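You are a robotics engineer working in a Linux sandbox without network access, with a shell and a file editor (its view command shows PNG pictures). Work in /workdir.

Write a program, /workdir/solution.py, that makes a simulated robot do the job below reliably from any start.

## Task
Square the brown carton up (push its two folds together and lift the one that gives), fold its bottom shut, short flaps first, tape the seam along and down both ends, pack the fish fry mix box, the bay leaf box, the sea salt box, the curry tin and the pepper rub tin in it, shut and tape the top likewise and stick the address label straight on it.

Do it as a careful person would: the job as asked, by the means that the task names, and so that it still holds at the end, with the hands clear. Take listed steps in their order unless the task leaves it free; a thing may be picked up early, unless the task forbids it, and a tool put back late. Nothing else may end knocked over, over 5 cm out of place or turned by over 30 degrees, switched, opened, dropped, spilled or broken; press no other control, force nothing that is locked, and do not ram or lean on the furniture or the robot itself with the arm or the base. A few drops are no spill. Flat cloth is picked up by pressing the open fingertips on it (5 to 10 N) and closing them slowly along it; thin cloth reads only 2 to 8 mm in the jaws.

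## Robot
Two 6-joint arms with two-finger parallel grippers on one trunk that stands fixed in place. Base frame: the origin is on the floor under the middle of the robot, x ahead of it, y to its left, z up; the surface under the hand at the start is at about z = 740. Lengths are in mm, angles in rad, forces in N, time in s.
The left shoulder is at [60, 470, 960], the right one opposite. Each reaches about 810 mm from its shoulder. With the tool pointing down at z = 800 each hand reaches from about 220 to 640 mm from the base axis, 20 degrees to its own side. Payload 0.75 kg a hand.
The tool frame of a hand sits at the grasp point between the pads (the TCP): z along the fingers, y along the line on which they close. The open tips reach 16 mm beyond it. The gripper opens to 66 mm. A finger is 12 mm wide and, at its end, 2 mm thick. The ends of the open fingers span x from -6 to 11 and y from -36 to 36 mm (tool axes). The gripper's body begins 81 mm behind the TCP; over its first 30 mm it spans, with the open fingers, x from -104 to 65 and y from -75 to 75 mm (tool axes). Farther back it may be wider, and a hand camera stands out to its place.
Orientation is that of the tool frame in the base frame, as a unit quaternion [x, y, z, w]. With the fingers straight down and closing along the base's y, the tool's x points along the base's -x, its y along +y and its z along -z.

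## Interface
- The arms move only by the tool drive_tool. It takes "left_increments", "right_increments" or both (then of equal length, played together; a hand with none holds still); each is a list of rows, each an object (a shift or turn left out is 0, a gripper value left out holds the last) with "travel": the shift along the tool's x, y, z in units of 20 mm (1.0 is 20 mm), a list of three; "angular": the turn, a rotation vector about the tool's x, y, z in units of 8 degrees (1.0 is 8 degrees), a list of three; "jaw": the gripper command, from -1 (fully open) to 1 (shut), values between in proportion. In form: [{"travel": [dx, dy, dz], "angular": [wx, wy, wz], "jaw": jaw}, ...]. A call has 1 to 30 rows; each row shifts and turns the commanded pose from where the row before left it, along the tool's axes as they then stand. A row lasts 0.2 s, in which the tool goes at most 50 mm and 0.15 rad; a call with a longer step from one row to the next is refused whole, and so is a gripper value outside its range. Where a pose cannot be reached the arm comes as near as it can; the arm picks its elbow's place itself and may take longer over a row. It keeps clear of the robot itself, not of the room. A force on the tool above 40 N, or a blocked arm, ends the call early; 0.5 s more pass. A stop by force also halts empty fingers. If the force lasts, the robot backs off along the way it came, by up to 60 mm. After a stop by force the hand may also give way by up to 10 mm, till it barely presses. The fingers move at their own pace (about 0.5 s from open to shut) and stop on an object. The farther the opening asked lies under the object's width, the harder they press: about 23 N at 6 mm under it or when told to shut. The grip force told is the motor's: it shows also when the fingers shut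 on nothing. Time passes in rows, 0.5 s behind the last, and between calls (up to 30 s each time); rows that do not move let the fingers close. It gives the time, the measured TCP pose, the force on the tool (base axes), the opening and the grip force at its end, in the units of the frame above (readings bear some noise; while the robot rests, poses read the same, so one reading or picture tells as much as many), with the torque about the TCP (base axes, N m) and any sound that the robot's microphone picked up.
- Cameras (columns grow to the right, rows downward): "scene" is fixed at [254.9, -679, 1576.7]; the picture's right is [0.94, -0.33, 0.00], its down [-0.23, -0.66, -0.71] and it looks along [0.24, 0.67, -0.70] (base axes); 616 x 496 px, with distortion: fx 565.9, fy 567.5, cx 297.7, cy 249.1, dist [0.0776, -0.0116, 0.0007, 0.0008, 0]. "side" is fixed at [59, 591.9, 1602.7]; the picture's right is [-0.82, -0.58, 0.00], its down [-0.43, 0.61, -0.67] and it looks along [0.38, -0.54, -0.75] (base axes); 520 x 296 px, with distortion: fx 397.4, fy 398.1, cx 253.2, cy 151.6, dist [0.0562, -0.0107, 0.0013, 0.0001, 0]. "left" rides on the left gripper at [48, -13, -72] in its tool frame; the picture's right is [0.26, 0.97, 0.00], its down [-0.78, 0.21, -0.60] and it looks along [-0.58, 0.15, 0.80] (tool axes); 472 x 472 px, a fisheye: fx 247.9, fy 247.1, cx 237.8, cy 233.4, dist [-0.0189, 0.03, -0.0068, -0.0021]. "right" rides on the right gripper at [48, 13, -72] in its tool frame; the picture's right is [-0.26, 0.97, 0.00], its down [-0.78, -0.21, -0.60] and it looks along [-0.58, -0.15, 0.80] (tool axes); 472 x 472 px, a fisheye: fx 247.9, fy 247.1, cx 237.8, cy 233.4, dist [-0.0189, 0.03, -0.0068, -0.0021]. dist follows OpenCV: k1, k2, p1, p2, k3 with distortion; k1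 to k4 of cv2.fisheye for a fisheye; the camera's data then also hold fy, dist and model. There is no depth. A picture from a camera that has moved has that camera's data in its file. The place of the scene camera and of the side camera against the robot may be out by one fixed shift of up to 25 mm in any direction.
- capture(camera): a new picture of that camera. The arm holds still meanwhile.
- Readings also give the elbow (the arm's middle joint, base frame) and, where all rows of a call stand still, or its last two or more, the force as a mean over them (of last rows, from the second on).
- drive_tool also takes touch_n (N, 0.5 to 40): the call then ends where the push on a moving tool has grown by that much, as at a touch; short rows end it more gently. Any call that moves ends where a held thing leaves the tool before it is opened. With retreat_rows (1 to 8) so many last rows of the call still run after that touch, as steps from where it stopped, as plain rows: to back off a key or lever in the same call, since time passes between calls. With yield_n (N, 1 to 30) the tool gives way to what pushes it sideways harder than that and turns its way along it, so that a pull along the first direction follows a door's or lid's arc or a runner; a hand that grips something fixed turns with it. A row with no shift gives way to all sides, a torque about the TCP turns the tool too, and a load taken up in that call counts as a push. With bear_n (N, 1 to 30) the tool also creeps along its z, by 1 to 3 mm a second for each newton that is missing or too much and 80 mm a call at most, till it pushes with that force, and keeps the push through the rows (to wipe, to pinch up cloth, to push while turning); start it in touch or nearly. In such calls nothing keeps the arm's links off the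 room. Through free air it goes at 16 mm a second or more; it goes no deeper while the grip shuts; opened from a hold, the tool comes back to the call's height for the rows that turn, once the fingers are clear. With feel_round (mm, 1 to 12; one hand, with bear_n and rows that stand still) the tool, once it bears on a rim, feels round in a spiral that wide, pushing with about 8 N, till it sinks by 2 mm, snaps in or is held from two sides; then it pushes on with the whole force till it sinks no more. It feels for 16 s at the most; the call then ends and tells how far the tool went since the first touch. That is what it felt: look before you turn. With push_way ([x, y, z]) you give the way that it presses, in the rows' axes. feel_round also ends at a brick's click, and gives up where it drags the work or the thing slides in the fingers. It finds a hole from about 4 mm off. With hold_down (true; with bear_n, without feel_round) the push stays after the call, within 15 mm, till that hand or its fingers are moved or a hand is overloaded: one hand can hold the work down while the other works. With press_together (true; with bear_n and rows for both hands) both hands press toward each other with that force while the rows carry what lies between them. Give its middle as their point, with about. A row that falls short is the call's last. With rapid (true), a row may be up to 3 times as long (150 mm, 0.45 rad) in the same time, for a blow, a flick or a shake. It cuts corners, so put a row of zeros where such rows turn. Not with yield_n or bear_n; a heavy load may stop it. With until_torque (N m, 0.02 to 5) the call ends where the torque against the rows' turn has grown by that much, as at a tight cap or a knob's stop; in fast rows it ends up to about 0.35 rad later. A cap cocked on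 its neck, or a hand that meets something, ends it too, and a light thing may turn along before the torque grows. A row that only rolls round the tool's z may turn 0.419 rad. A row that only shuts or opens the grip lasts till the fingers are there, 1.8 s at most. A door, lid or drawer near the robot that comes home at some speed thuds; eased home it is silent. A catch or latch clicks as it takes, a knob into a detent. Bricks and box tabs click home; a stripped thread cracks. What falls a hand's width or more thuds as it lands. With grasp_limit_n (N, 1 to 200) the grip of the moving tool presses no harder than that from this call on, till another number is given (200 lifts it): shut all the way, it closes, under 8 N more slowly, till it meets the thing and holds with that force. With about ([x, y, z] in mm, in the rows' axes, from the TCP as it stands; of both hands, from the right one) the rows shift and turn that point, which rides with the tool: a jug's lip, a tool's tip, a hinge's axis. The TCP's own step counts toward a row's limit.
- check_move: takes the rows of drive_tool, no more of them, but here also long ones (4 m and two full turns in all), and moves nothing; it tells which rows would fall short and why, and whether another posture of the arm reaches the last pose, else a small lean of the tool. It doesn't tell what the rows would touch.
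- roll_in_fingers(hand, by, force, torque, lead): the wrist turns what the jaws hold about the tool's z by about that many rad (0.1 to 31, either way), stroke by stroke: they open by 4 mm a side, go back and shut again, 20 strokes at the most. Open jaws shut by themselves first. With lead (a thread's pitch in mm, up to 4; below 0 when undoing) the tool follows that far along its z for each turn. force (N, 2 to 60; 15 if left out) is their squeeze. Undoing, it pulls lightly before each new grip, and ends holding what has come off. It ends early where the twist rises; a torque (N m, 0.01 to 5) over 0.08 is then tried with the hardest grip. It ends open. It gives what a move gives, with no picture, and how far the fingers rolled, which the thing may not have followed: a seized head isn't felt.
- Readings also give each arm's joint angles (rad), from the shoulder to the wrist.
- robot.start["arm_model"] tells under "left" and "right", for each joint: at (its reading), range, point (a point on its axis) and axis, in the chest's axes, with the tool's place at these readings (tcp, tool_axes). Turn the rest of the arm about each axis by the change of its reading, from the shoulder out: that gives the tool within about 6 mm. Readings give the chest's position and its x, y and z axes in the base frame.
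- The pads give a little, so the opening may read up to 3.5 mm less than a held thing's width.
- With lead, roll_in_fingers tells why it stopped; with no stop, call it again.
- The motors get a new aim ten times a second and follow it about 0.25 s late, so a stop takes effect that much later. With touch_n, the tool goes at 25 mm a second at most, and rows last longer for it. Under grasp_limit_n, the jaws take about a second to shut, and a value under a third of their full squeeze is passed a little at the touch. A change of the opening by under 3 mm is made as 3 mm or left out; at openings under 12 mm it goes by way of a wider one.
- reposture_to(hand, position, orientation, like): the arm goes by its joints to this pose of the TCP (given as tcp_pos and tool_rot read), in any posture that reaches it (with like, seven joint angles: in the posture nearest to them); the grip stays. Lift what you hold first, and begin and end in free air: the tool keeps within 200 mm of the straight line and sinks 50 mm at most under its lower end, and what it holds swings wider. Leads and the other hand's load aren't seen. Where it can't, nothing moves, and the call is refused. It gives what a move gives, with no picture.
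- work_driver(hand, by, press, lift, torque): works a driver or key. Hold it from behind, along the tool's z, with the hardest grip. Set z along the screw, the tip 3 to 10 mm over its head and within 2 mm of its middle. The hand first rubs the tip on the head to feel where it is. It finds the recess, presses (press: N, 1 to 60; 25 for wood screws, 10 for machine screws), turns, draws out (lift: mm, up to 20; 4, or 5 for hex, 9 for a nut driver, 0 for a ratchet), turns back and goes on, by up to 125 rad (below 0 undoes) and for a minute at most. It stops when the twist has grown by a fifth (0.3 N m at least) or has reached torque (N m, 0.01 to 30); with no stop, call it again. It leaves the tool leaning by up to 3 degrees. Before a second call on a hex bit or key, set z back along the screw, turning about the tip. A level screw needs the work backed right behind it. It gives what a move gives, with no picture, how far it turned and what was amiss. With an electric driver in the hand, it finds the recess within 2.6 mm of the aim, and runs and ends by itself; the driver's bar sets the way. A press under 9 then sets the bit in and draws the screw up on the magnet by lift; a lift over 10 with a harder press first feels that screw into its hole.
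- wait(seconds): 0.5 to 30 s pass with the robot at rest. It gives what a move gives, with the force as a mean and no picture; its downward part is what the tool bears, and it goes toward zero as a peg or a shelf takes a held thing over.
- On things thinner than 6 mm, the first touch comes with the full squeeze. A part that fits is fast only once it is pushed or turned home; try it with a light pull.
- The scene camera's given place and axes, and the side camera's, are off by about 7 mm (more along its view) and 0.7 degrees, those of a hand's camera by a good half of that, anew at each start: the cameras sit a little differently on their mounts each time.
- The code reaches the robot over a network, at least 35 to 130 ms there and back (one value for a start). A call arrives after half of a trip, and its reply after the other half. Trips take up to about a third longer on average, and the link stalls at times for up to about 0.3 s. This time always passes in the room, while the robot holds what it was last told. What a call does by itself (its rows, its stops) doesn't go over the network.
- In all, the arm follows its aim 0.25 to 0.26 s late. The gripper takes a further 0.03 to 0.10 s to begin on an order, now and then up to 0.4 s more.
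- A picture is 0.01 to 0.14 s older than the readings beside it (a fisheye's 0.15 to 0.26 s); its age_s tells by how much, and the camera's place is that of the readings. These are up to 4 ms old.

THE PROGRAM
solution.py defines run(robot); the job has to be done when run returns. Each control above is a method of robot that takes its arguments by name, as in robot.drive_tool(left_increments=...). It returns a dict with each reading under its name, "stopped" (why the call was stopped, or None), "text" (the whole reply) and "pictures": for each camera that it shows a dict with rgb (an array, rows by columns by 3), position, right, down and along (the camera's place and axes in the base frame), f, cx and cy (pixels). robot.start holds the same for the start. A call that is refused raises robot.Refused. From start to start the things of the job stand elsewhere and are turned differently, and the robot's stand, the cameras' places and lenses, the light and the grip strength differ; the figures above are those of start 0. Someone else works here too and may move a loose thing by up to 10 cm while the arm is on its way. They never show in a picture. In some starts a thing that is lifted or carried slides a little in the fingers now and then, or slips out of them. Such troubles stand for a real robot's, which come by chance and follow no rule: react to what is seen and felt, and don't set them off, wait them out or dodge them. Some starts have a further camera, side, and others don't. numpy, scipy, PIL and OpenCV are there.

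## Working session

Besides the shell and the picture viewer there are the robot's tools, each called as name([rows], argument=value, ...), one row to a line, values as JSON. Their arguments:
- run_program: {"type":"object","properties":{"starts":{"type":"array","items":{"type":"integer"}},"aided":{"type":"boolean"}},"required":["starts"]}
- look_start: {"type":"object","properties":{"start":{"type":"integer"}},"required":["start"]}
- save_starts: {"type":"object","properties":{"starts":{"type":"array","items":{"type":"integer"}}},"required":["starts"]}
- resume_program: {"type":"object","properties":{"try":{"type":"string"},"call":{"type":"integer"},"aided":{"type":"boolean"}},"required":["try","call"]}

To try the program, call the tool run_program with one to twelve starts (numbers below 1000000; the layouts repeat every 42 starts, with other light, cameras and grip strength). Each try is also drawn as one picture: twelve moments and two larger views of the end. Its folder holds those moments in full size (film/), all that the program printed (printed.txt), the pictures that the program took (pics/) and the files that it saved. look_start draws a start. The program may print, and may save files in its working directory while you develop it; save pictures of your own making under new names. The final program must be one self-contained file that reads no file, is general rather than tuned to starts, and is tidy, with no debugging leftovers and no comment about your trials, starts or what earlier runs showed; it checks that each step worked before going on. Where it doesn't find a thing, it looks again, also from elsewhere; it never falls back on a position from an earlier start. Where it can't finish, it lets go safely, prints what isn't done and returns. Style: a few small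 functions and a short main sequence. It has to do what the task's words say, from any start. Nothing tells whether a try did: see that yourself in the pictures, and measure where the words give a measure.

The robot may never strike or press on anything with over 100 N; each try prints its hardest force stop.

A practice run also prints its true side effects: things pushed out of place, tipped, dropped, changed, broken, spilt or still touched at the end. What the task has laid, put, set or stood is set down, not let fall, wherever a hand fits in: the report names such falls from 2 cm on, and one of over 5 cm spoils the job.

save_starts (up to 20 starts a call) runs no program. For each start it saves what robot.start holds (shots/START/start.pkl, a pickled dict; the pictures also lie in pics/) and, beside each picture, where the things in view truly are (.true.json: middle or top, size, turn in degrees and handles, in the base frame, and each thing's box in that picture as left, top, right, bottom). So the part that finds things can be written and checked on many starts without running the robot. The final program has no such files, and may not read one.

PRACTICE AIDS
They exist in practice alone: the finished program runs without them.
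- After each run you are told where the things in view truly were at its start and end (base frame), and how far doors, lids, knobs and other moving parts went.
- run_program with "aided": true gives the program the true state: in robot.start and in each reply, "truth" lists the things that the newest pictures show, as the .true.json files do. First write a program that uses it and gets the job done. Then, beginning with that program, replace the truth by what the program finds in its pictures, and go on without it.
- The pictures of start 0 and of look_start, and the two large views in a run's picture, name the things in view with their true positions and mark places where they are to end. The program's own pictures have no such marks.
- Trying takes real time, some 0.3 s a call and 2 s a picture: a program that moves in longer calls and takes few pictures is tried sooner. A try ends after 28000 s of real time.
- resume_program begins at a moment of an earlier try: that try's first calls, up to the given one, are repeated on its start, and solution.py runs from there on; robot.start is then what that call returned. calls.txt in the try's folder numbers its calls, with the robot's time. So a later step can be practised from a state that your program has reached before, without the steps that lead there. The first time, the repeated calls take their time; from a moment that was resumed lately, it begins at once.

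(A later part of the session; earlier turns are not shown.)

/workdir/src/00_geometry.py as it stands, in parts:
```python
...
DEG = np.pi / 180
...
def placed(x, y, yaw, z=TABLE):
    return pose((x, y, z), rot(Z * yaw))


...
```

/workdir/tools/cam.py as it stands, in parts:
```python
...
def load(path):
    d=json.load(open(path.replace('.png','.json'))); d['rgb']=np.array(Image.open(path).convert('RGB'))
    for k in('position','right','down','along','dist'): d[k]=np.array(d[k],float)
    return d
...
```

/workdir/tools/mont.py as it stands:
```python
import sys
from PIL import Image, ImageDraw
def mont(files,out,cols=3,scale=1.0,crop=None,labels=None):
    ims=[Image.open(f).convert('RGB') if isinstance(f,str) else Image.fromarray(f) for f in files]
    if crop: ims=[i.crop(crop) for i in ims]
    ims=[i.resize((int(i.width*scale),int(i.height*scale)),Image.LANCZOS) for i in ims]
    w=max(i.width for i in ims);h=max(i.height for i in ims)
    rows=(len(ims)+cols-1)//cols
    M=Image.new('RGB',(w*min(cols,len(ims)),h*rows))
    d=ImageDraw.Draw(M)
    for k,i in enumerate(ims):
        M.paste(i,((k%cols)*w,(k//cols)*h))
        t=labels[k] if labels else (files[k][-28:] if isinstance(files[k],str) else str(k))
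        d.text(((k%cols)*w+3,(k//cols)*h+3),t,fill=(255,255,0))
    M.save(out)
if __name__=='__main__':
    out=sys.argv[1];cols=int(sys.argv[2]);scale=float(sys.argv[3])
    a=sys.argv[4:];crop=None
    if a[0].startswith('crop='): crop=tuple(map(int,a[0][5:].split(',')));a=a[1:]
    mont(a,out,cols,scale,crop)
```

```bash
cd /workdir; cat src/50_gun.py src/dev.py tools/build.py; for f in sq21 fl2 fl4 fl11 t1 t4; do echo "## $f"; cat exp/$f.py; done
```

```text
# ---------------------------------------------------------------- the tape gun
# Gun frame: x to the nose, z up along the roller while the gun lies on its side, origin on the table.

ROLLER, ROLLER_RADIUS = np.array([139.5, -47.5, 29.0]), 12.0
GUN_WEIGHT, GUN_CENTRE = 3.7, np.array([38.0, 14.0, 29.0])
TOP_GRIP = tool(np.array([-52, -14, 29.0]), -Z, Y)
WORK_GRIP = tool(np.array([-52, -14, 22.0]), (np.sin(42 * DEG), 0, -np.cos(42 * DEG)), -Y)
ROOF, END = 52.5 + ROLLER_RADIUS, 124 + ROLLER_RADIUS


def gun_rolled(lying, t):
    """The gun part t of the way from lying to standing on its roller, whose lower rim stays in place."""
    rim = ROLLER * (1, 1, 0) - ROLLER_RADIUS * Y
    yaw = yaw_of(lying) + (-70 * DEG - yaw_of(lying)) * t
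    return (pose(apply(lying, rim), rot(Z * yaw)) @ turn(X, 90 * DEG * t)
            @ turn(Z, -35 * DEG * t, ROLLER_RADIUS * Y) @ pose(-rim))


def gun_upright(box, centre, pitch):
    """The gun with its roller's middle at `centre` of the box frame, trailing along the seam, handle up by `pitch`."""
    return box @ pose(centre, np.column_stack([-X, Z, Y])) @ turn(Z, -pitch * DEG) @ pose(-ROLLER)


class Taping:
    """Steers the held gun's roller in the box frame. Each stretch of tape that sticks is heard to rip off the roll."""

    def __init__(self, rig, box, hold):
        self.rig, self.arm, self.box, self.hold = rig, rig.right, box, hold
        self.bias = np.zeros(3)
        rig.sounds.clear()

    @property
    def stuck(self):
        return self.rig.sounds.count("rip")

    @property
    def roller(self):
        return apply(inv(self.box) @ self.arm.pose @ inv(self.hold), ROLLER)

    def goal(self, x, z, pitch, push=np.zeros(3)):
        gun = gun_upright(self.box, self.bias + (x, 0, z), pitch)
        T = self.arm.pressing(gun @ self.hold, GUN_WEIGHT * Z, apply(gun, GUN_CENTRE))
        return self.arm.pressing(T, self.box[:3, :3] @ push, apply(gun, ROLLER))

    def go(self, *places, speed=50):
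        self.rig.move({self.arm: [self.goal(*place) for place in places]}, speed)

    def hover(self, x, z, pitch):
        """Bring the roller down to a place in free air, and learn how far the arm falls short there."""
        self.go((x, z + 24, pitch), (x, z, pitch), speed=80)
        self.hold = held_gun(self.rig, self.hold)
        self.bias = np.clip(self.bias + (x, 0, z) - self.roller, -30, 30)

    def press(self, x, z, pitch, way, forces):
        """Push the roller on with growing force till the tape sticks. Returns the force that did it, or None."""
        before = self.stuck
        for force in forces:
            self.go((x, z, pitch, force * way), speed=50)
            if self.stuck > before:
                return force
        return None

    def stick(self, x, z, pitch, way):
        """Stick the stretch at a place, coming from free air."""
        for lower in (0, 8, -6):
            self.hover(x - 12 * way[0], z - lower - 12 * way[2], pitch)
            if self.press(x, z - lower * abs(way[0]), pitch, way, (3, 5, 7, 9, 11)):
                return
        raise Failed("the tape does not stick")

    def along_wall(self, end, pitch):
        """Stick both stretches of an end wall, in the order in which the tape runs."""
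        for z in (44, 16)[::end]:
            self.stick(end * END, z, pitch, -end * X)
            self.go((end * (END + 12), z, pitch))

    def along_roof(self, first, last):
        """Stick the seam's stretches from `first` up to `last`."""
        for k in range(first, last):
            x = 20 * k - 110
            if k == 0:
                self.stick(x, ROOF, 90, -Z)
            else:
                self.press(x, ROOF, 90, -Z, (6, 8.5, 11))
            self.bias[:2] += 0.5 * ((x, 0) - self.roller[:2])
        self.go((x, ROOF + 15, 90))

    def cut(self):
        """Tilt the blade against the tape and draw the gun away till the tape parts."""
        for place in ((175, 15, 45), (190, 45, 70), (195, 85, 80), (195, 125, 80), (195, 165, 80)):
            self.go(place, speed=80)
            if "snap" in self.rig.sounds:
                return
        raise Failed("the tape is not cut")

# ---- DEV HARNESS
import pickle, base64, time, traceback
np.set_printoptions(precision=1, suppress=True, linewidth=200)
class Tap:
    def __init__(s, robot, n0=0):
        s.r=robot; s.n=n0; s.start=robot.start; s.Refused=robot.Refused; s.truth={}; s.t=robot.start.get('time_s'); s.keep(robot.start); s.log=[]
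    def keep(s, rep):
        s.now={t['name']:t for t in rep.get('truth',[])}
        s.truth.update(s.now); s.t=rep.get('time_s',s.t)
    def __getattr__(s, name):
        def f(**kw):
            rep=getattr(s.r,name)(**kw); s.n+=1; s.keep(rep)
            s.log.append((s.n,name,{k:v for k,v in rep.items() if k not in('pictures','text')}))
            if rep.get('stopped'): print('  [%d] STOPPED'%s.n, rep['stopped'][:75])
            extra=[l for l in rep.get('text','').split('\n') if l and not l.startswith(('time_s','left_','right_','chest','taken','left joints','right joints','stopped','stops so far')+(() if globals().get('HEAR') else ('heard: rip',)))]
            if extra: print('  [%d]'%s.n, ' | '.join(extra)[:260])
            return rep
        return f
def save(rig, job, tag=''):
    st=dict(arms={a.name:{k:v for k,v in a.__dict__.items()} for a in rig.arms}, rig={k:v for k,v in rig.__dict__.items() if k not in('robot','reply','left','right','arms')}, job=dict(job.__dict__), truth=rig.robot.truth)
    pickle.dump(st,open('state_%d.pkl'%rig.robot.n,'wb')); print('== CHECKPOINT',tag,'call',rig.robot.n,'t',rig.robot.t)
class Bag: pass
_note=Rig.note; DATA=[]
def _n(s,rep):
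    r=_note(s,rep)
    if not r:
        for a in s.arms: DATA.append((s.robot.n,a.name,a.aim,a.read,a.q,a.force,rep[a.name+'_torque']))
    return r
Rig.note=_n
def boot(robot):
    if STATE is None: return Rig(Tap(robot)), (Job() if 'Job' in globals() else Bag())
    st=pickle.loads(base64.b64decode(STATE)); tap=Tap(robot,CALL0); tap.truth={**st['truth'],**tap.truth}
    rig=object.__new__(Rig); rig.robot=tap; rig.reply=robot.start; rig.sounds=[]
    for n in('left','right'):
        a=object.__new__(Arm); a.__dict__.update(st['arms'][n]); setattr(rig,n,a)
    rig.arms=(rig.left,rig.right); rig.__dict__.update(st['rig']); job=Job() if 'Job' in globals() else Bag(); job.__dict__.update(st['job'])
    return rig, job
def true_place(rig,name):
    t=rig.robot.truth[name]; return placed(*t['centre'][:2],t['yaw']*DEG)
def tell(rig,tag=''):
    T=rig.robot.now; c=T.get('brown carton',{})
    ab=lambda n:''.join(w[0] for w in n.split()[2:]).upper()
    print('[%d] %s'%(rig.robot.n,tag),'C',c.get('centre'),c.get('yaw'),c.get('tilt'),' '.join('%s=%d'%(ab(n),t['now']) for n,t in sorted(T.items()) if 'now' in t and n.startswith('brown') and abs(t['now'])>=1),
          '| L',rig.left.pose[:3,3].round().astype(int),rig.left.force.round().astype(int),round(rig.left.opening),'R',rig.right.pose[:3,3].round().astype(int),rig.right.force.round().astype(int),round(rig.right.opening))
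def snap(rig,*cams):
    return [rig.look(c) for c in (cams or ('scene',))]
def run(robot):
    import contextlib
    with open('out.txt','w') as f, contextlib.redirect_stdout(f):
        rig,job=boot(robot)
        try: experiment(rig,job)
        except Exception: print(traceback.format_exc()[-900:])
        save(rig,job,'end')
    pickle.dump(rig.robot.log,open('log.pkl','wb')); pickle.dump(DATA,open('data.pkl','wb'))
def true_box(rig,up=False):
    T=rig.robot.truth; c=T['brown carton']; u=np.array([np.cos(c['yaw']*DEG),np.sin(c['yaw']*DEG),0]); th=T['brown carton left wall']['now']*DEG
    n=np.cross(Z,u)*(-1 if up else 1); p=np.array(c['centre'])+n*(2+85*np.sin(th))+u*85*np.cos(th)
    return placed(p[0],p[1],np.arctan2(-u[1],-u[0]),p[2])
def flaps(rig,t=''):
    T=rig.robot.now; c=T.get('brown carton',{})
    ab=lambda n:''.join(w[0] for w in n.split()[2:]).upper()
    print(rig.robot.n,t,'C',c.get('centre'),c.get('yaw'),c.get('tilt'),' '.join('%s=%.0f'%(ab(n),v['now']) for n,v in sorted(T.items()) if 'now' in v and n.startswith('brown') and abs(v['now'])>=1 and ab(n) not in('BW','RW')))
def track(rig,box,fn,goals,t='',**kw):
    w=path(goals); print('    slack',[round(float(min(a.slack(T) for T in w[a])),2) for a in w],end=' ')
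    rig.move(w,**kw); flaps(rig,t)
def true_hold(rig,H):
    """tool pose in the gun frame, from truth"""
    g=rig.robot.now.get('red tape gun'); R=rig.right
    if not g: return H
    Ge=R.pose@inv(H); c=apply(inv(Ge),g['centre']); h=apply(inv(Ge),g['handles'][0])
    a,b=unit([94.2,16.6,0]),unit(c-h); Q=rot(unit(np.cross(a,b)+1e-9)*np.arccos(np.clip(a@b,-1,1)))
    return inv(pose(c-Q@(29*Z),Q))@H
def held_gun(rig,H): return true_hold(rig,H)
def trace_taping():
    _go=Taping.go
    def go(s,*p,**k):
        n=s.stuck; _go(s,*p,**k); rig=s.rig; Ht=true_hold(rig,s.hold); G=inv(s.box)@s.arm.pose@inv(Ht); q=p[-1]; c=rig.robot.now.get('brown carton',{})
        print(rig.robot.n,np.round(q[:3]).astype(int),'F%d'%(np.abs(q[3]).max() if len(q)>3 else 0),'true',apply(G,ROLLER).round().astype(int),'rot',(rotvec(s.hold@inv(Ht))/DEG).round().astype(int)[1:],'sl %.1f'%s.arm.slack(s.goal(*q)),'RIP %d'%s.stuck if s.stuck>n else '')
    Taping.go=go
#!/usr/bin/env python3
# build.py [exp/file.py [run_dir call]]  -> solution.py  (no args: final program)
import sys,glob,base64
src=''.join(open(f).read() for f in sorted(glob.glob('/workdir/src/[0-9]*.py')))
if len(sys.argv)>1:
    st='None';c=0
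    if len(sys.argv)>2:
        c=int(sys.argv[3]); st=repr(base64.b64encode(open(f'/workdir/runs/{sys.argv[2]}/state_{c}.pkl','rb').read()).decode())
    src+=open('/workdir/src/dev.py').read()+f'\nSTATE={st}\nCALL0={c}\n'+open(sys.argv[1]).read()
compile(src,'s','exec'); open('/workdir/solution.py','w').write(src)
## sq21
def experiment(rig,job):
    L,R=rig.arms; F0=job.flat; F=F0@shift(y=-2)
    def tip(a): return apply(inv(F)@a.pose,fold_tip(a))
    def show(t=''):
        T=rig.robot.now; c=T.get('brown carton',{}); d=fold_span(rig)-2
        print(rig.robot.n,t,tip(L),tip(R),'D %.1f th %.1f'%(d,np.arccos(np.clip((d*d-240**2-170**2)/2/240/170,-1,1))/DEG),T.get('brown carton left wall',{}).get('now'),c.get('centre'),c.get('yaw'),c.get('tilt'))
    ends={L:(-120,3.5),R:(290,9.5)}; lean=18*DEG
    at=lambda arm,out,z:at_fold(F,arm,ends[arm][0]-arm.side*out,z,lean)
    rig.swing({a:at(a,9,100) for a in rig.arms},openings={L:66,R:66})
    rig.move({a:at(a,9,20) for a in rig.arms})
    floor={}
    for a in rig.arms:
        rig.move({a:at(a,9,-15)},speed=20,touch_n=8); floor[a]=tip(a)[2]-0.7
    show('touch')
    g={a:at(a,4,floor[a]+ends[a][1]) for a in rig.arms}; rig.move(g,speed=40); rig.settle(g,0.7); show('at')
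    g={a:at(a,-1,floor[a]+ends[a][1]) for a in rig.arms}
    rig.move({a:a.pressing(T,F[:3,0]*a.side*SQUEEZE) for a,T in g.items()},speed=40); show('squeezed')
    def go(states,speed=100,f=None,t=''):
        ways={L:[],R:[]}
        for z,psi,th,leans,roll,e in states:
            D=F@shift(85,0,z)@turn(X,-roll*DEG)@turn(Y,-psi*DEG)
            for a,T in between_folds(rig,D,th*DEG,leans,e,f).items(): ways[a].append(T)
        rig.move(ways,speed=speed); show(t+str(states[-1][:3]))
        T=rig.robot.now; print('     mid',[apply(inv(F),T['brown carton '+n]['centre']).round() for n in('left wall','right wall') if 'brown carton '+n in T])
    go([(19,4,7,(17,22),0,0)],40); go([(42,5.6,18,(26,28),0,0)],50); save(rig,job,'crack')
    go([(85,0,28,(50,50),0,0),(135,0,38,(90,90),0,0)]+[(135+45*np.sin(r*DEG),0,38+r/3.5,(90,90),r,0) for r in (15,30,45,60,75,90)]+[(165,0,70,(90,90),90,12),(146,0,76,(90,90),90,24)],130)
    save(rig,job,'up')
    for top,low in ((90,40),(114,55),(135,70)):
        go([(146,0,top,(90,90),90,24),(141,0,top,(90,90),90,24)],60)
        if top==90: rig.note(rig.robot.wait(seconds=30)); show('held')
        for th in np.linspace(top,low,5)[1:]: go([(141,0,th,(90,90),90,24)],60,0,'  rel')
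    rig.note(rig.robot.wait(seconds=10)); show(); snap(rig,'scene')
## fl2
def experiment(rig,job):
    L,R=rig.arms; F=job.flat; m0=apply(F,(85,-2,0))
    def st(t,z,th,f=None):
        c=m0+t*(np.array([400,-110,740])-m0); psi=40*t
        return between_folds(rig,placed(c[0],c[1],(psi-90)*DEG)@shift(z=z)@turn(X,-90*DEG),th*DEG,(90-18*t,90+24*t),24,f)
    go=lambda g,t,**k:track(rig,0,0,g,t,**k)
    go([st(t,148,76+24*t) for t in np.linspace(.125,1,8)],'yawed',speed=80)
    go([st(1,139,100)],'down',speed=40); go([st(1,139,th,0) for th in(80,45)],'free',speed=50)
    B=true_box(rig); print(B[:3,3],yaw_of(B)/DEG); 
    rig.move({a:shift(z=40)@a.goal@shift(z=-40) for a in rig.arms},openings={L:30,R:30}); save(rig,job,'yawed')
    short=lambda f:{a:on_short_flap(B,a,f*DEG) for a in rig.arms}
    go([short(-30)],'at')
    for fs in((0,15,30),(45,60),(75,90),(75,60,45),(60,75,90,105,120),(105,90,75,60),(75,90,105,120,135),(120,105,90,75,60)):
        go([short(f) for f in fs],'short %d'%fs[-1],speed=70)
        if fs[-1]==90: snap(rig,'side')
    rig.move({a:shift(z=110)@a.goal for a in rig.arms}); snap(rig,'side'); job.box=B=true_box(rig); save(rig,job,'short')
## fl4
def experiment(rig,job):
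    L,R=rig.arms; B=true_box(rig)
    go=lambda g,t,**k:track(rig,0,0,g,t,**k)
    short=lambda f:{a:on_short_flap(B,a,f*DEG) for a in rig.arms}
    go([short(-30)],'at'); go([short(f) for f in range(0,91,15)],'short',speed=90); go([short(f) for f in (60,30,0)],'back')
    B=true_box(rig); print(B[:3,3],yaw_of(B)/DEG); job.box=B; save(rig,job,'squared')
    st=lambda x,z,r:{a:astride(B,a,x,z,r) for a in rig.arms}
    def g(ps,t,**k):
        go([st(*p) for p in ps],t,**k); print('       ',[apply(inv(B)@a.pose,(4,34,16)).round() for a in rig.arms],L.force,R.force)
    g([(150,110,10)],'before',openings={L:66,R:66})
    g([(120,108,10),(100,100,10),(88,80,10),(86,60,15),(92,44,20)],'short',speed=70); snap(rig,'side')
    for r in (45,70,90): g([(92,44,r)],'roll%d'%r,speed=70)
    snap(rig,'side')
    g([(105,48,90),(120,54,90),(138,54,90)],'out',speed=70)
    g([(140,25,90)],'down',speed=70); g([(140,-8,90)],'down',speed=70); snap(rig,'side')
    g([(140,54,90),(170,80,90)],'up',speed=70); snap(rig,'side'); job.box=true_box(rig)
## fl11
def experiment(rig,job):
    L,R=rig.arms; B=job.box
    def go(g,t,**k):
        track(rig,0,0,g,t,**k); print('      ',L.force,R.force)
    bb=lambda *ps:[{a:astride(B,a,*p) for a in rig.arms} for p in ps]
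    go(bb((150,42,110,10,66)),'before',openings={L:66,R:66})
    go(bb((120,42,102,10,66),(100,40,96,10,66,2),(86,40,80,10,66,5),(80,38,62,15,66,7),(80,38,50,20,66,9)),'short',speed=70)
    for a in (R,L):
        one=lambda *ps:[{a:astride(B,a,*p)} for p in ps]
        go(one((82,35,50,45,66,10)),'roll',speed=90)
        go(one((82,35,50,50,50,10),(84,35,50,75,50,11),(86,35,49,100,50,12)),'roll',speed=90,openings={a:50})
        go(one((88,38,54,100,50,5),(115,40,56,100,50,4),(142,42,56,100,50,4)),'out',speed=70)
        go(one((142,42,30,100,50,6),(140,42,6,100,50,10)),'down',speed=70)
    job.box=true_box(rig); save(rig,job,'down'); snap(rig,'side')
    go(bb((145,42,40,100,50,0),(190,42,100,90,50)),'off')
    job.box=B=true_box(rig); print(B[:3,3],yaw_of(B)/DEG)
    rig.swing(on_corners(rig,B,120,60),openings={L:66,R:66}); flaps(rig,'over')
    go([on_corners(rig,B,10,60),on_corners(rig,B,10,5)],'at corners',speed=100)
    go([on_corners(rig,B,10,0,7)],'squeeze',speed=40)
    E=placed(410,-60,160*DEG,B[2,3])
    go([on_corners(rig,shift(z=15)@B,10,0,7)],'lift',speed=40)
    go([on_corners(rig,shift(z=15)@between(B,E,t),10,0,7) for t in np.linspace(.125,1,8)],'yaw',speed=80)
    go([on_corners(rig,E,10,0,7)],'down',speed=40)
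    go([on_corners(rig,E,10,10,0),on_corners(rig,E,10,25,0)],'free',speed=60)
    job.box=B=true_box(rig); print(B[:3,3],yaw_of(B)/DEG); snap(rig,'side')
## t1
def grip(cam,lean,u0=-52,z0=22):
    d=np.array([np.sin(lean*DEG),0,-np.cos(lean*DEG)])
    return tool(np.array([u0,-14,z0]),d,cam*Y)
def rolled(G,roll,pitch,yaw):
    rim=apply(G,ROLLER-ROLLER_RADIUS*Y)
    return pose(rim,rot(Z*yaw))@turn(X,roll*DEG)@shift(y=12)@turn(Z,-pitch*DEG)@pose(-ROLLER)
def side_flap(box,arm,x,angle,force,el=50):
    out=-arm.side*Y
    p,n=on_flap(87*out+50.5*Z,out,angle*DEG,55)
    return arm.pressing(box@fingertips(p+x*X,unit(out-1.0*X),el*DEG,n),-force*box[:3,:3]@n)
def experiment(rig,job):
    L,R=rig.arms; B=job.box
    def go(g,t,**k): track(rig,0,0,g,t,**k)
    G=true_place(rig,'red tape gun'); H=GUN_GRIP; print(G[:3,3],yaw_of(G)/DEG)
    rig.swing({R:shift(z=200)@G@H},openings={R:50})
    rig.move({R:shift(z=30)@G@H}); rig.move({R:G@H},speed=60); rig.settle({R:G@H}); rig.grip({R:0})
    G2=turn(Z,-35*DEG-yaw_of(G),apply(G,(0,0,0)))@G
    rig.move({R:shift(z=3)@G2@H},speed=60); rig.grip({R:50}); rig.move({R:shift(z=250)@R.goal})
    rig.swing({R:shift(z=50)@side_flap(B,R,0,35,0),L:shift(z=60)@on_roof(B,L,80,10,0)},openings={R:0})
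    go([{R:side_flap(B,R,0,f,F)} for f,F in((35,0),(50,2),(70,5),(90,10))],'near',speed=80)
    go([{L:on_roof(B,L,80,f,F)} for f,F in((10,0),(25,1),(45,6),(60,6),(75,7),(90,10))],'far',speed=80)
    rig.move({R:shift(z=100)@R.goal}); flaps(rig); job.box=B=true_box(rig); print(L.force)
    H=grip(-1,42); G=true_place(rig,'red tape gun'); job.G=G
    rig.swing({R:shift(z=200)@G@H},openings={R:50}); save(rig,job,'shut')
    rig.move({R:shift(z=30)@G@H})
    rig.move({R:G@H},speed=60); rig.settle({R:G@H})
    rig.grip({R:0}); job.H=H=inv(G)@R.pose; print('GRIP',H[:3,3],R.opening); snap(rig,R)
    y0=yaw_of(G); y1=-70*DEG
    w=[rolled(G,90*t,35*t,y0+(y1-y0)*t)@H for t in np.linspace(.1,1,10)]; print([round(float(R.slack(T)),2) for T in w])
    rig.move({R:w},speed=120); job.w=w
    rig.move({R:shift(z=120)@R.goal}); snap(rig,R)
    at=lambda x,z,p:gun_upright(apply(B,(x,0,z)),B[:3,0],p*DEG)@H
    print(R.q,R.solve(at(-190,30,120)))
    rig.swing({R:at(-190,30,120)}); rig.settle({R:at(-165,20,120)}); snap(rig,'side','scene',R)
## t4
def experiment(rig,job):
    L,R=rig.arms; B=job.box; G=job.G; H=WORK_GRIP; trace_taping()
    rig.move({R:shift(z=30)@G@H})
    rig.move({R:G@H},speed=60); rig.settle({R:G@H})
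    rig.grip({R:0}); H=inv(G)@R.pose
    rig.move({R:[gun_rolled(G,t)@H for t in np.linspace(.1,1,10)]},speed=120)
    rig.move({R:shift(z=120)@R.goal})
    t=Taping(rig,B,held_gun(rig,H)); print(t.hold[:3,3])
    rig.swing({R:t.goal(-165,45,110)})
    t.along_wall(-1,110); snap(rig,'side')
    t.go((-146,78,100),speed=80)
    t.along_roof(0,5)
    rig.move({L:shift(z=60)@L.goal},speed=60); flaps(rig)
    T=B@fingertips(np.array([0,-62,52.]),-Y,40*DEG,Z); print(L.slack(T))
    rig.swing({L:shift(0,0,60)@T},openings={L:0})
    rig.move({L:[shift(z=20)@T,L.pressing(T,-8*Z)]}); flaps(rig); snap(rig,'side')
    t.along_roof(5,12)
    t.go((135,82,60),(150,65,35),speed=80)
    t.along_wall(1,35)
    t.cut(); job.H=t.hold; snap(rig,'side','scene'); flaps(rig)
```

```bash
cd /workdir; cat tools/flip.py; cat tools/clear.py; cat tools/last.sh tools/pics.sh; cat tools/lib.py; cat shots/27/*scene*.true.json | head -c 5000; ls shots/27
```

```text
exec(open('/workdir/tools/lib.py').read()); exec(open('/workdir/tools/clear.py').read())
def at_corner(box,arm,height,azs,slope,cam,room=0):
    want=box[:3,:3].T@(heading(azs[arm.side<0]*DEG)*np.cos(slope*DEG)+Z*np.sin(slope*DEG))
    out=arm.side*unit(X-Y)
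    swerve=np.clip(np.arctan2(np.cross(out,want)[2],out@want),-.4,.4); rise=np.clip(np.arcsin(want[2]),-.45,.45)
    n=rot(Z*swerve)@out
    mid=arm.side*CORNER+height*Z-33*rot(-Z*swerve)@out+room*n
    return box@tool(mid,-n*np.cos(rise)-Z*np.sin(rise),cam*np.cross(Z,n),(4,0,16))
def flip_path(c0,az0,c1,az1,way,n=18):
    B0=placed(*c0,az0*DEG,875.5); d=unit(CORNER); P=[]
    for t in np.linspace(0,1,n+1):
        yaw=(az1-(az0-71.3))*DEG*t**2
        mid=np.r_[np.array(c0)+(np.array(c1)-c0)*t, np.interp(t,[0,.2,.75,1],[862.5,950,950,805.5])]
        P.append(pose(mid,rot(Z*yaw)@B0[:3,:3]@rot(d*way*np.pi*np.clip((t-.05)/.85,0,1)))@shift(z=13))
    return P
HP=hand_pts(66)[::3]
def ev(P,arm,azs,slope,cam):
    Ts=[at_corner(B,arm,-13,azs,slope,cam) for B in P]; q=[arm.solve(T) for T in Ts]
    if any(x is None for x in q): return -1,0
    if np.abs(np.diff(q,axis=0)).max()>1.5: return -.5,0
    cl=min(min(np.maximum(p[:,0]-172,p[:,2]-836).min(),p[:,2].min()-740) for p in [apply(T,HP) for T in Ts])
    return min(arm.slack(T) for T in Ts),cl
if __name__=='__main__':
  for x in (365,420):
    for az1 in (80,100):
      for way in(1,-1):
        P=flip_path((x,-100),140,(x+10,-40),az1,way)
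        for arm in(AL,AR):
            res=sorted([(round(min(s,c/60),2),round(s,2),round(c),cam,az,sl) for cam in(1,-1) for az in (range(70,131,15) if arm is AL else range(-100,-39,15)) for sl in(10,20,30) for s,c in [ev(P,arm,(az,az),sl,cam)]],reverse=True)
            print(x,az1,way,arm.name,[tuple(map(float,r[1:])) for r in res[:2]])
# offline clearance model (exec after lib.py)
def box_pts(lo,hi,step=7):
    g=[np.linspace(a,b,max(2,int(np.ceil((b-a)/step))+1)) for a,b in zip(lo,hi)]
    P=np.stack(np.meshgrid(*g,indexing='ij'),-1).reshape(-1,3)
    return P[((P==np.array(lo))|(P==np.array(hi))).any(1)]
BODY=[((-30,-76,-106),(25,76,-77)),((35,-25,-111),(65,25,-62)),((-104,-28,-132),(-58,28,-90)),((-60,-35,-135),(35,35,-100)),((-28,-28,-215),(28,28,-135))]
_body=np.vstack([box_pts(a,b,9) for a,b in BODY])
def finger_pts(opening,zmax=16):
    P=[]
    for z in np.arange(zmax,-78,-4.):
        x0,x1=np.interp(-z,[-16,60,78],[-3,-28,-28]),np.interp(-z,[-16,60,78],[11,33,25])
        t=np.interp(-z,[-16,6,40],[2.5,7,26])
        for x in np.linspace(x0,x1,5):
            for s in(1,-1): P+=[(x,s*opening/2,z),(x,s*(opening/2+t),z)]
    return np.array(P)
def hand_pts(opening,zmax=16): return np.vstack([finger_pts(opening,zmax),_body])
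def sd_box(P,T,lo,hi):
    Q=apply(inv(T),P); d=np.maximum(np.array(lo)-Q,Q-np.array(hi))
    return np.linalg.norm(np.maximum(d,0),axis=1)+np.minimum(d.max(1),0)
def carton_boxes(C,short=(0,0),long=(0,0),below=85):
    """C: body centre, x seam, z up. angles in deg for (+,-) sides"""
    B={'w+x':(C,(120,-85,-50-below),(124,85,46.5)),'w-x':(C,(-124,-85,-50-below),(-120,85,46.5)),'w+y':(C,(-120,85,-50-below),(120,89,50.5)),'w-y':(C,(-120,-89,-50-below),(120,-85,50.5))}
    for s,a,b,n in zip((1,-1),short,long,'+-'):
        B['s'+n]=(C@shift(s*122,0,46.5)@turn(Y,-s*a*DEG),(-2,-82,0),(2,82,85))
        B['l'+n]=(C@shift(0,s*87,50.5)@turn(X,s*b*DEG),(-118,-2,0),(118,2,85))
    return B
def clear(T,boxes,opening=66,zmax=16):
    P=apply(T,hand_pts(opening,zmax)); return {k:sd_box(P,*b).min() for k,b in boxes.items()}
def hands_clear(A,B,oa=66,ob=66):
    P=apply(A,hand_pts(oa)); Q=apply(B,hand_pts(ob))
    from scipy.spatial import cKDTree
    return cKDTree(P).query(Q)[0].min()
rig0=Rig(Fake(27)); AL,AR=rig0.arms
#!/bin/bash
# print printed.txt of the newest run(s)
n=$(ls /workdir/runs | tail -1 | cut -d_ -f1); for d in /workdir/runs/${n}_*; do echo "## $d"; cut -c1-${1:-260} $d/out.txt $d/printed.txt 2>/dev/null| sed "s/np.float64//g; s/\.0,/,/g; s/\.0\]/]/g; s/  */ /g"; done
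#!/bin/bash
# pics.sh cols scale [pattern] [lastN]: montage of the newest run's pictures
d=${RUN:-$(ls -d /workdir/runs/* | tail -1)}
python3 /workdir/tools/mont.py /workdir/v/a.png $1 $2 $(ls $d/pics/*${3}*.png | grep -v '/000_' | tail -${4:-12})
import glob,json,pickle,sys
from PIL import Image
sys.path.insert(0,'/workdir/tools')
from mont import mont
for _f in sorted(glob.glob('/workdir/src/[0-9]*.py')): exec(compile(open(_f).read(),_f,'exec'))
np.set_printoptions(precision=2,suppress=True,linewidth=200)
class Fake:
    def __init__(s,n=0): s.start=pickle.load(open(f'/workdir/shots/{n}/start.pkl','rb'))
def loadpic(path):
    d=json.load(open(path.replace('.png','.json'))); d['rgb']=np.array(Image.open(path).convert('RGB')); return d
def asview(d):
    v=object.__new__(View); v.__dict__.update(d); return v
def rect(v,o,ex,ey,w,h,res=1.0,gain=1.0,step=None):
    U,V=np.meshgrid((np.arange(int(w/res))-w/res/2)*res,(np.arange(int(h/res))-h/res/2)*res)
    m=v.project(np.array(o,float)+U[...,None]*np.array(ex,float)+V[...,None]*np.array(ey,float)).astype(np.float32)
    im=cv2.remap(v.rgb,m[...,0],m[...,1],cv2.INTER_CUBIC); im=(255*(im/255.)**(1/gain)).astype(np.uint8)
    if step:
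        H,W=im.shape[:2]; o=im.copy()
        for k in range(-60,61):
            x=int(W/2+k*step/res);y=int(H/2+k*step/res); c=(0,255,255) if k%5==0 else (255,255,255)
            cv2.line(o,(x,0),(x,H),c,1);cv2.line(o,(0,y),(W,y),c,1)
        im=cv2.addWeighted(im,.7,o,.3,0)
    return im
def newest(): 
    return sorted(glob.glob('/workdir/runs/*'))[-1]
pics
start.pklcat: 'shots/27/*scene*.true.json': No such file or directory
```

View /workdir/start0/pics/000_scene.png

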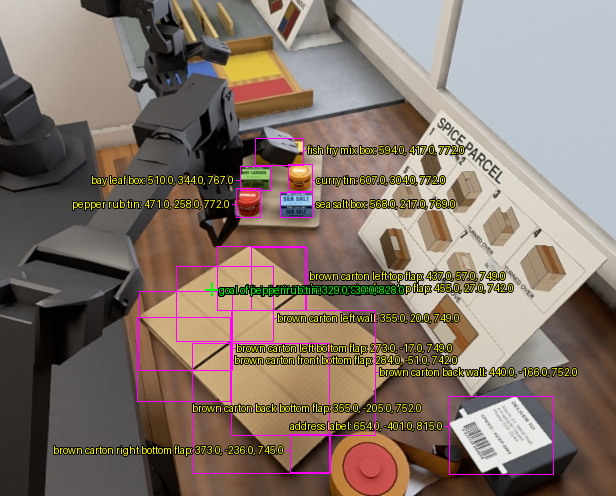

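```bash
cd /workdir; ls shots/27/pics; python3 -c "
import json
d=json.load(open('shots/27/pics/000_scene.true.json'))
for t in (d if isinstance(d,list) else d.get('things',d)): print({k:v for k,v in t.items() if k!='box'})
"; python3 -c "
import pickle
L=pickle.load(open('layouts2.pkl','rb'))
print(type(L)); 
k=list(L)[0] if isinstance(L,dict) else 0
print(L[k] if len(str(L[k]))<1500 else str(L[k])[:1500])"
```

```text
000_left.json
000_left.png
000_left.true.json
000_right.json
000_right.png
000_right.true.json
000_scene.json
000_scene.png
000_scene.true.json
000_side.json
000_side.png
000_side.true.json
{'name': 'brown carton', 'centre': [395.0, -45.0, 742.0], 'size': [240.0, 101.0, 4.0], 'yaw': -90.0, 'tilt': 0, 'foot_top_z': [740.0, 743.0]}
{'name': 'fish fry mix box', 'centre': [375.0, 275.0, 772.0], 'size': [115.0, 55.0, 40.0], 'yaw': 135.0, 'tilt': 0, 'foot_top_z': [752.0, 792.0]}
{'name': 'brown carton inside', 'top': [350.0, -45.0, 828.0], 'size': [228.0, 158.0], 'yaw': -90.0}
{'name': 'bay leaf box', 'centre': [482.0, 306.0, 767.0], 'size': [70.0, 50.0, 30.0], 'yaw': 135.0, 'tilt': 0, 'foot_top_z': [752.0, 782.0]}
{'name': 'sea salt box', 'centre': [483.0, 446.0, 769.0], 'size': [70.0, 45.0, 35.0], 'yaw': 135.0, 'tilt': 0, 'foot_top_z': [752.0, 787.0]}
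{'name': 'curry tin', 'centre': [412.0, 383.0, 772.0], 'size': [53.0, 53.0, 40.0], 'yaw': 132.0, 'tilt': 0, 'foot_top_z': [752.0, 792.0]}
{'name': 'pepper rub tin', 'centre': [554.0, 368.0, 772.0], 'size': [53.0, 53.0, 40.0], 'yaw': 132.0, 'tilt': 0, 'foot_top_z': [752.0, 792.0]}
{'name': 'address label', 'centre': [639.0, -430.0, 815.0], 'size': [76.0, 114.0, 0.0], 'yaw': -90.0, 'tilt': 0, 'foot_top_z': [814.0, 816.0]}
{'name': 'brown carton front bottom flap', 'centre': [301.0, -45.0, 742.0], 'handles': [[266.0, -6.0, 742.0]], 'moves': 'turns', 'axis': [0.0, 1.0, 0.0], 'pivot': [344.0, -45.0, 742.0], 'now': 0.0, 'shut_open': [90.0, 0.0]}
{'name': 'brown carton left bottom flap', 'centre': [305.0, -10.0, 749.0], 'handles': [[270.0, -37.0, 750.0]], 'moves': 'turns', 'axis': [0.0, -1.0, 0.03], 'pivot': [348.0, -10.0, 749.0], 'now': 0.0, 'shut_open': [90.0, 0.0]}
{'name': 'brown carton left wall', 'centre': [395.0, -10.0, 749.0], 'moves': 'turns', 'axis': [-1.0, 0.0, 0.0], 'pivot': [395.0, -95.0, 750.0], 'now': 2.0, 'shut_open': [90.0, 0.0]}
{'name': 'brown carton back bottom flap', 'centre': [301.0, -215.0, 752.0], 'handles': [[266.0, -254.0, 752.0]], 'moves': 'turns', 'axis': [0.0, -1.0, 0.0], 'pivot': [344.0, -215.0, 752.0], 'now': 0.0, 'shut_open': [90.0, 0.0]}
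{'name': 'brown carton back wall', 'centre': [395.0, -215.0, 752.0], 'moves': 'turns', 'axis': [-1.0, 0.0, 0.0], 'pivot': [395.0, -335.0, 750.0], 'now': 178.0, 'shut_open': [90.0, 0.0]}
{'name': 'seasoning board', 'centre': [445.0, 339.0, 746.0], 'size': [210.0, 300.0, 12.0], 'yaw': 132.0, 'tilt': 0, 'foot_top_z': [740.0, 752.0]}
{'name': 'brown carton left top flap', 'centre': [485.0, -10.0, 749.0], 'handles': [[520.0, -10.0, 749.0]], 'moves': 'turns', 'axis': [0.0, 1.0, -0.03], 'pivot': [442.0, -10.0, 749.0], 'now': 0.0, 'shut_open': [90.0, 0.0]}
{'name': 'brown carton front top flap', 'centre': [489.0, -45.0, 742.0], 'handles': [[524.0, -45.0, 742.0]], 'moves': 'turns', 'axis': [0.0, -1.0, 0.0], 'pivot': [446.0, -45.0, 742.0], 'now': 0.0, 'shut_open': [90.0, 0.0]}
<class 'dict'>
{'brown carton': {'name': 'brown carton', 'centre': [369.0, -12.0, 742.0], 'size': [240.0, 101.0, 4.0], 'yaw': -65.0, 'tilt': 0, 'foot_top_z': [740.0, 743.0], 'box': [109, 40, 157, 119]}, 'fish fry mix box': {'name': 'fish fry mix box', 'centre': [594.0, 417.0, 772.0], 'size': [115.0, 55.0, 40.0], 'yaw': -20.0, 'tilt': 0, 'foot_top_z': [752.0, 792.0], 'box': [257, 250, 323, 311]}, 'brown carton inside': {'name': 'brown carton inside', 'top': [329.0, -30.0, 828.0], 'size': [228.0, 158.0], 'yaw': -65.0}, 'bay leaf box': {'name': 'bay leaf box', 'centre': [510.0, 344.0, 767.0], 'size': [70.0, 50.0, 30.0], 'yaw': -20.0, 'tilt': 0, 'foot_top_z': [752.0, 782.0], 'box': [242, 210, 294, 263]}, 'sea salt box': {'name': 'sea salt box', 'centre': [568.0, 217.0, 769.0], 'size': [70.0, 45.0, 35.0], 'yaw': -20.0, 'tilt': 0, 'foot_top_z': [752.0, 787.0], 'box': [161, 224, 206, 274]}, 'curry tin': {'name': 'curry tin', 'centre': [607.0, 304.0, 772.0], 'size': [53.0, 53.0, 40.0], 'yaw': -23.0, 'tilt': 0, 'foot_top_z':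 [752.0, 792.0], 'box': [212, 259, 243, 294]}, 'pepper rub tin': {'name': 'pepper rub tin', 'centre': [471.0, 258.0, 772.0], 'size': [53.0, 53.0, 40.0], 'yaw': -23.0, 'tilt': 0, 'foot_top_z': [752.0, 792.0], 'box': [200, 185, 239, 230]}, 'address label': {'name': 'address label', 'centre': [654.0, -401.0, 815.0], 'size': [76.0, 114.0, 0.0], 'yaw': -87.0, 'tilt': 0, 'foot_top_z': [814.0, 816.0]}, 'brown carton front bottom flap': {'name': 'brown carton front bottom flap', 'centre'
```

```bash
cd /workdir; cat > tools/lay.py <<'E'
exec(open('/workdir/tools/lib.py').read())
LAY=pickle.load(open('/workdir/layouts2.pkl','rb'))
def P(n,name):
    t=LAY[n].get(name)
    return None if t is None else placed(*t['centre'][:2],t['yaw']*DEG)
if __name__=='__main__':
  for n in range(42):
    f=lambda k:(lambda t:'%4d %4d %4d'%(*t['centre'][:2],t['yaw']) if t else ' '*14)(LAY[n].get(k))
    print('%2d'%n,'C',f('brown carton'),'| G',f('red tape gun'),'| L',f('address label'),'| T',f('seasoning board'))
  print(sorted({k for n in range(42) for k in LAY[n] if not k.startswith('brown')}))
E
python3 tools/lay.py; cat tools/tab.py | head -30
```

```text
 0 C  369  -12  -65 | G                | L  654 -401  -87 | T               
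 1 C  468   17  -91 | G                | L  678 -419  -72 | T  502  348 -139
 2 C  353  -15  -93 | G                | L  698 -396  -73 | T  473  382  100
 3 C  299  -49  -77 | G                | L  640 -507  -81 | T  342  270    3
 4 C  445   55  -90 | G                | L  689 -330  -90 | T  417  429 -180
 5 C  484  -39  -86 | G                | L  728 -403  -65 | T               
 6 C  421  -62  -72 | G                | L  733 -449  -98 | T  468  298  134
 7 C  432   47 -105 | G                | L  753 -397  -80 | T  593  359  100
 8 C  474  -59  -99 | G                | L  736 -445  -82 | T  459  321  124
 9 C  426   13  -98 | G                | L  702 -318  -95 | T               
10 C  495   55  -90 | G                | L  739 -330  -90 | T  508  381  -78
11 C  387   24  -77 | G                | L  725 -333  -82 | T               
12 C  295   97  -66 | G                | L  603 -293  -76 | T               
13 C  395  -95  -90 | G                | L  639 -480  -90 | T  492  288  158
14 C  419  -30  -87 | G                | L  639 -380  -90 | T  413  355   72
15 C  341  -77  -90 | G                | L  587 -461  -91 | T  407  302  -35
16 C  451  -35  -87 | G                | L  653 -401  -97 | T               
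17 C  409   53  -71 | G                | L  665 -375 -117 | T  393  371  -16
18 C                | G                | L  689 -430  -90 | T               
19 C  343  149  -67 | G                | L  651 -309  -94 | T  527  419  -91
20 C  357    1  -79 | G                | L  647 -387  -98 | T  454  341 -147
21 C  371 -119 -105 | G                | L  575 -504  -94 | T               
22 C  358   44  -96 | G                | L  655 -381  -93 | T  390  376 -177
23 C  395  -45  -90 | G                | L  639 -430  -90 | T  494  296 -167
24 C  445  -95  -90 | G                | L  689 -480  -90 | T  510  239  -99
25 C  440  -21  -78 | G                | L  731 -414  -56 | T  480  318  167
26 C  478    2 -118 | G                | L  690 -450  -96 | T               
27 C  395  -45  -90 | G                | L  639 -430  -90 | T  445  339  132
28 C  480   38  -98 | G                | L  697 -360  -81 | T  619  370   76
29 C  409  -17  -92 | G                | L  653 -472  -76 | T  475  271  110
30 C  395    5  -90 | G                | L  639 -380  -90 | T               
31 C  373   -2  -64 | G                | L  651 -395  -87 | T  441  333  136
32 C  395  -45  -90 | G                | L  639 -430  -90 | T  464  270  177
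33 C  407   74  -95 | G                | L  629 -320  -93 | T               
34 C  395   34  -70 | G                | L  685 -386  -90 | T               
35 C  462  -91  -98 | G                | L  756 -441  -92 | T  540  262   76
36 C  445  -45  -90 | G                | L  689 -430  -90 | T               
37 C  395   55  -90 | G                | L  639 -330  -90 | T               
38 C  345    5  -90 | G                | L  589 -380  -90 | T  383  343  -23
39 C  481   64  -99 | G  459 -300  -10 | L  702 -354 -115 | T  448  332   98
40 C  460   -2  -91 | G                | L  740 -424  -63 | T  499  314  -32
41 C  448  -32 -104 | G                | L  676 -433  -94 | T  490  332  -70
['address label', 'bay leaf box', 'curry tin', 'fish fry mix box', 'linen tray', 'pepper rub tin', 'red tape gun', 'sea salt box', 'seasoning board']
import json,glob,pickle,numpy as np
names=set()
for s in range(42):
    T={}
    for f in glob.glob(f'shots/{s}/pics/*.true.json'):
        for t in json.load(open(f))['things']: T[t['name']]=t
    names|=set(T)
    d=pickle.load(open(f'shots/{s}/start.pkl','rb'))
    def g(n):
        t=T.get(n)
        return '-' if not t else '%4d %4d %4d'%(t['centre'][0],t['centre'][1],t.get('yaw',0))
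    tape=[n for n in T if 'tape' in n]
    print(s,'C',g('brown carton'),'| fish',g('fish fry mix box'),'| lab',g('address label'),'| gun',g(tape[0]) if tape else '-','|',np.round(d['pictures']['scene']['position']).astype(int),'side' in d['pictures'],d['pictures']['scene']['rgb'].shape[:2])
print(names)
```

```bash
cd /workdir; ls *.pkl; ls runs | tail -3; cat runs/076_start27/printed.txt | head; ls runs/076_start27; grep -h "STOPPED" runs/*/out.txt | sed 's/\[[0-9]*\]//; s/[0-9.]\+/N/g' | sort | uniq -c | sort -rn | head; python3 - <<'E'
import pickle,glob
seen=set()
for f in sorted(glob.glob('/workdir/runs/*/log.pkl')):
    try:
        for n,name,r in pickle.load(open(f,'rb')):
            s=r.get('stopped')
            if s and s[:25] not in seen: seen.add(s[:25]); print(s)
    except Exception as e: pass
E
```

```text
layouts.pkl
layouts2.pkl
074_start27
075_start27
076_start27
calls.txt
data.pkl
film
film.png
log.pkl
out.txt
pics
printed.txt
solution.py
state_146.pkl
state_152.pkl
     23    STOPPED stopped in row N (right hand): the force on the tool changed by as much as 
     21    STOPPED stopped in row N (right hand): the force on the tool passed its limit at N
     21    STOPPED stopped in row N (left hand): the force on the tool changed by as much as w
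     10    STOPPED stopped in row N (left hand): the force on the tool changed by as much as 
      9    STOPPED stopped in row N (right hand): the force on the tool changed by as much as
      4     slack [N, N]    STOPPED stopped in row N (left hand): the arm was blocked (hand on something outsid
      3     slack [N, N]    STOPPED stopped in row N (right hand): the force on the tool passed its limit at N
      3     slack [N, N]    STOPPED stopped in row N (right hand): the arm was blocked (hand on something outsi
      3     slack [N, N]    STOPPED stopped in row N (left hand): the arm was blocked (hand on something outsi
      1    STOPPED stopped in row N (left hand): the force on the tool passed its limit at N 
stopped in row 1 (left hand): the force on the tool changed by as much as was asked; the commanded pose now lies on the row's line, as far along as the tool got
stopped in row 2 (left hand): the force on the tool changed by as much as was asked; the commanded pose now lies on the row's line, as far along as the tool got
stopped in row 1 (right hand): the force on the tool changed by as much as was asked; the commanded pose now lies on the row's line, as far along as the tool got
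stopped in row 2 (right hand): the force on the tool changed by as much as was asked; the commanded pose now lies on the row's line, as far along as the tool got
stopped in row 3 (right hand): the force on the tool passed its limit at 48 N (the readings are from after the stop); the commanded pose is now the measured one
stopped in row 6 (left hand): the force on the tool changed by as much as was asked; the commanded pose now lies on the row's line, as far along as the tool got
stopped in row 7 (right hand): the force on the tool changed by as much as was asked; the commanded pose now lies on the row's line, as far along as the tool got
stopped in row 8 (left hand): the force on the tool changed by as much as was asked; the commanded pose now lies on the row's line, as far along as the tool got
stopped in row 5 (left hand): the force on the tool changed by as much as was asked; the commanded pose now lies on the row's line, as far along as the tool got
stopped in row 8 (right hand): the force on the tool changed by as much as was asked; the commanded pose now lies on the row's line, as far along as the tool got
stopped in row 7 (left hand): the force on the tool changed by as much as was asked; the commanded pose now lies on the row's line, as far along as the tool got
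stopped in row 15 (right hand): the force on the tool changed by as much as was asked; the commanded pose now lies on the row's line, as far along as the tool got
stopped in row 10 (right hand): the force on the tool changed by as much as was asked; the commanded pose now lies on the row's line, as far along as the tool got
stopped in row 9 (right hand): the force on the tool changed by as much as was asked; the commanded pose now lies on the row's line, as far along as the tool got
stopped in row 4 (right hand): the force on the tool passed its limit at 42 N (the readings are from after the stop); the commanded pose is now the measured one
stopped in row 10 (left hand): the force on the tool changed by as much as was asked; the commanded pose now lies on the row's line, as far along as the tool got
stopped in row 11 (left hand): the force on the tool changed by as much as was asked; the commanded pose now lies on the row's line, as far along as the tool got
stopped in row 6 (right hand): the force on the tool changed by as much as was asked; the commanded pose now lies on the row's line, as far along as the tool got
stopped in row 9 (left hand): the force on the tool changed by as much as was asked; the commanded pose now lies on the row's line, as far along as the tool got
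stopped in row 5 (right hand): the force on the tool changed by as much as was asked; the commanded pose now lies on the row's line, as far along as the tool got
stopped in row 12 (left hand): the force on the tool changed by as much as was asked; the commanded pose now lies on the row's line, as far along as the tool got
stopped in row 12 (right hand): the force on the tool changed by as much as was asked; the commanded pose now lies on the row's line, as far along as the tool got
stopped in row 11 (right hand): the force on the tool changed by as much as was asked; the commanded pose now lies on the row's line, as far along as the tool got
```

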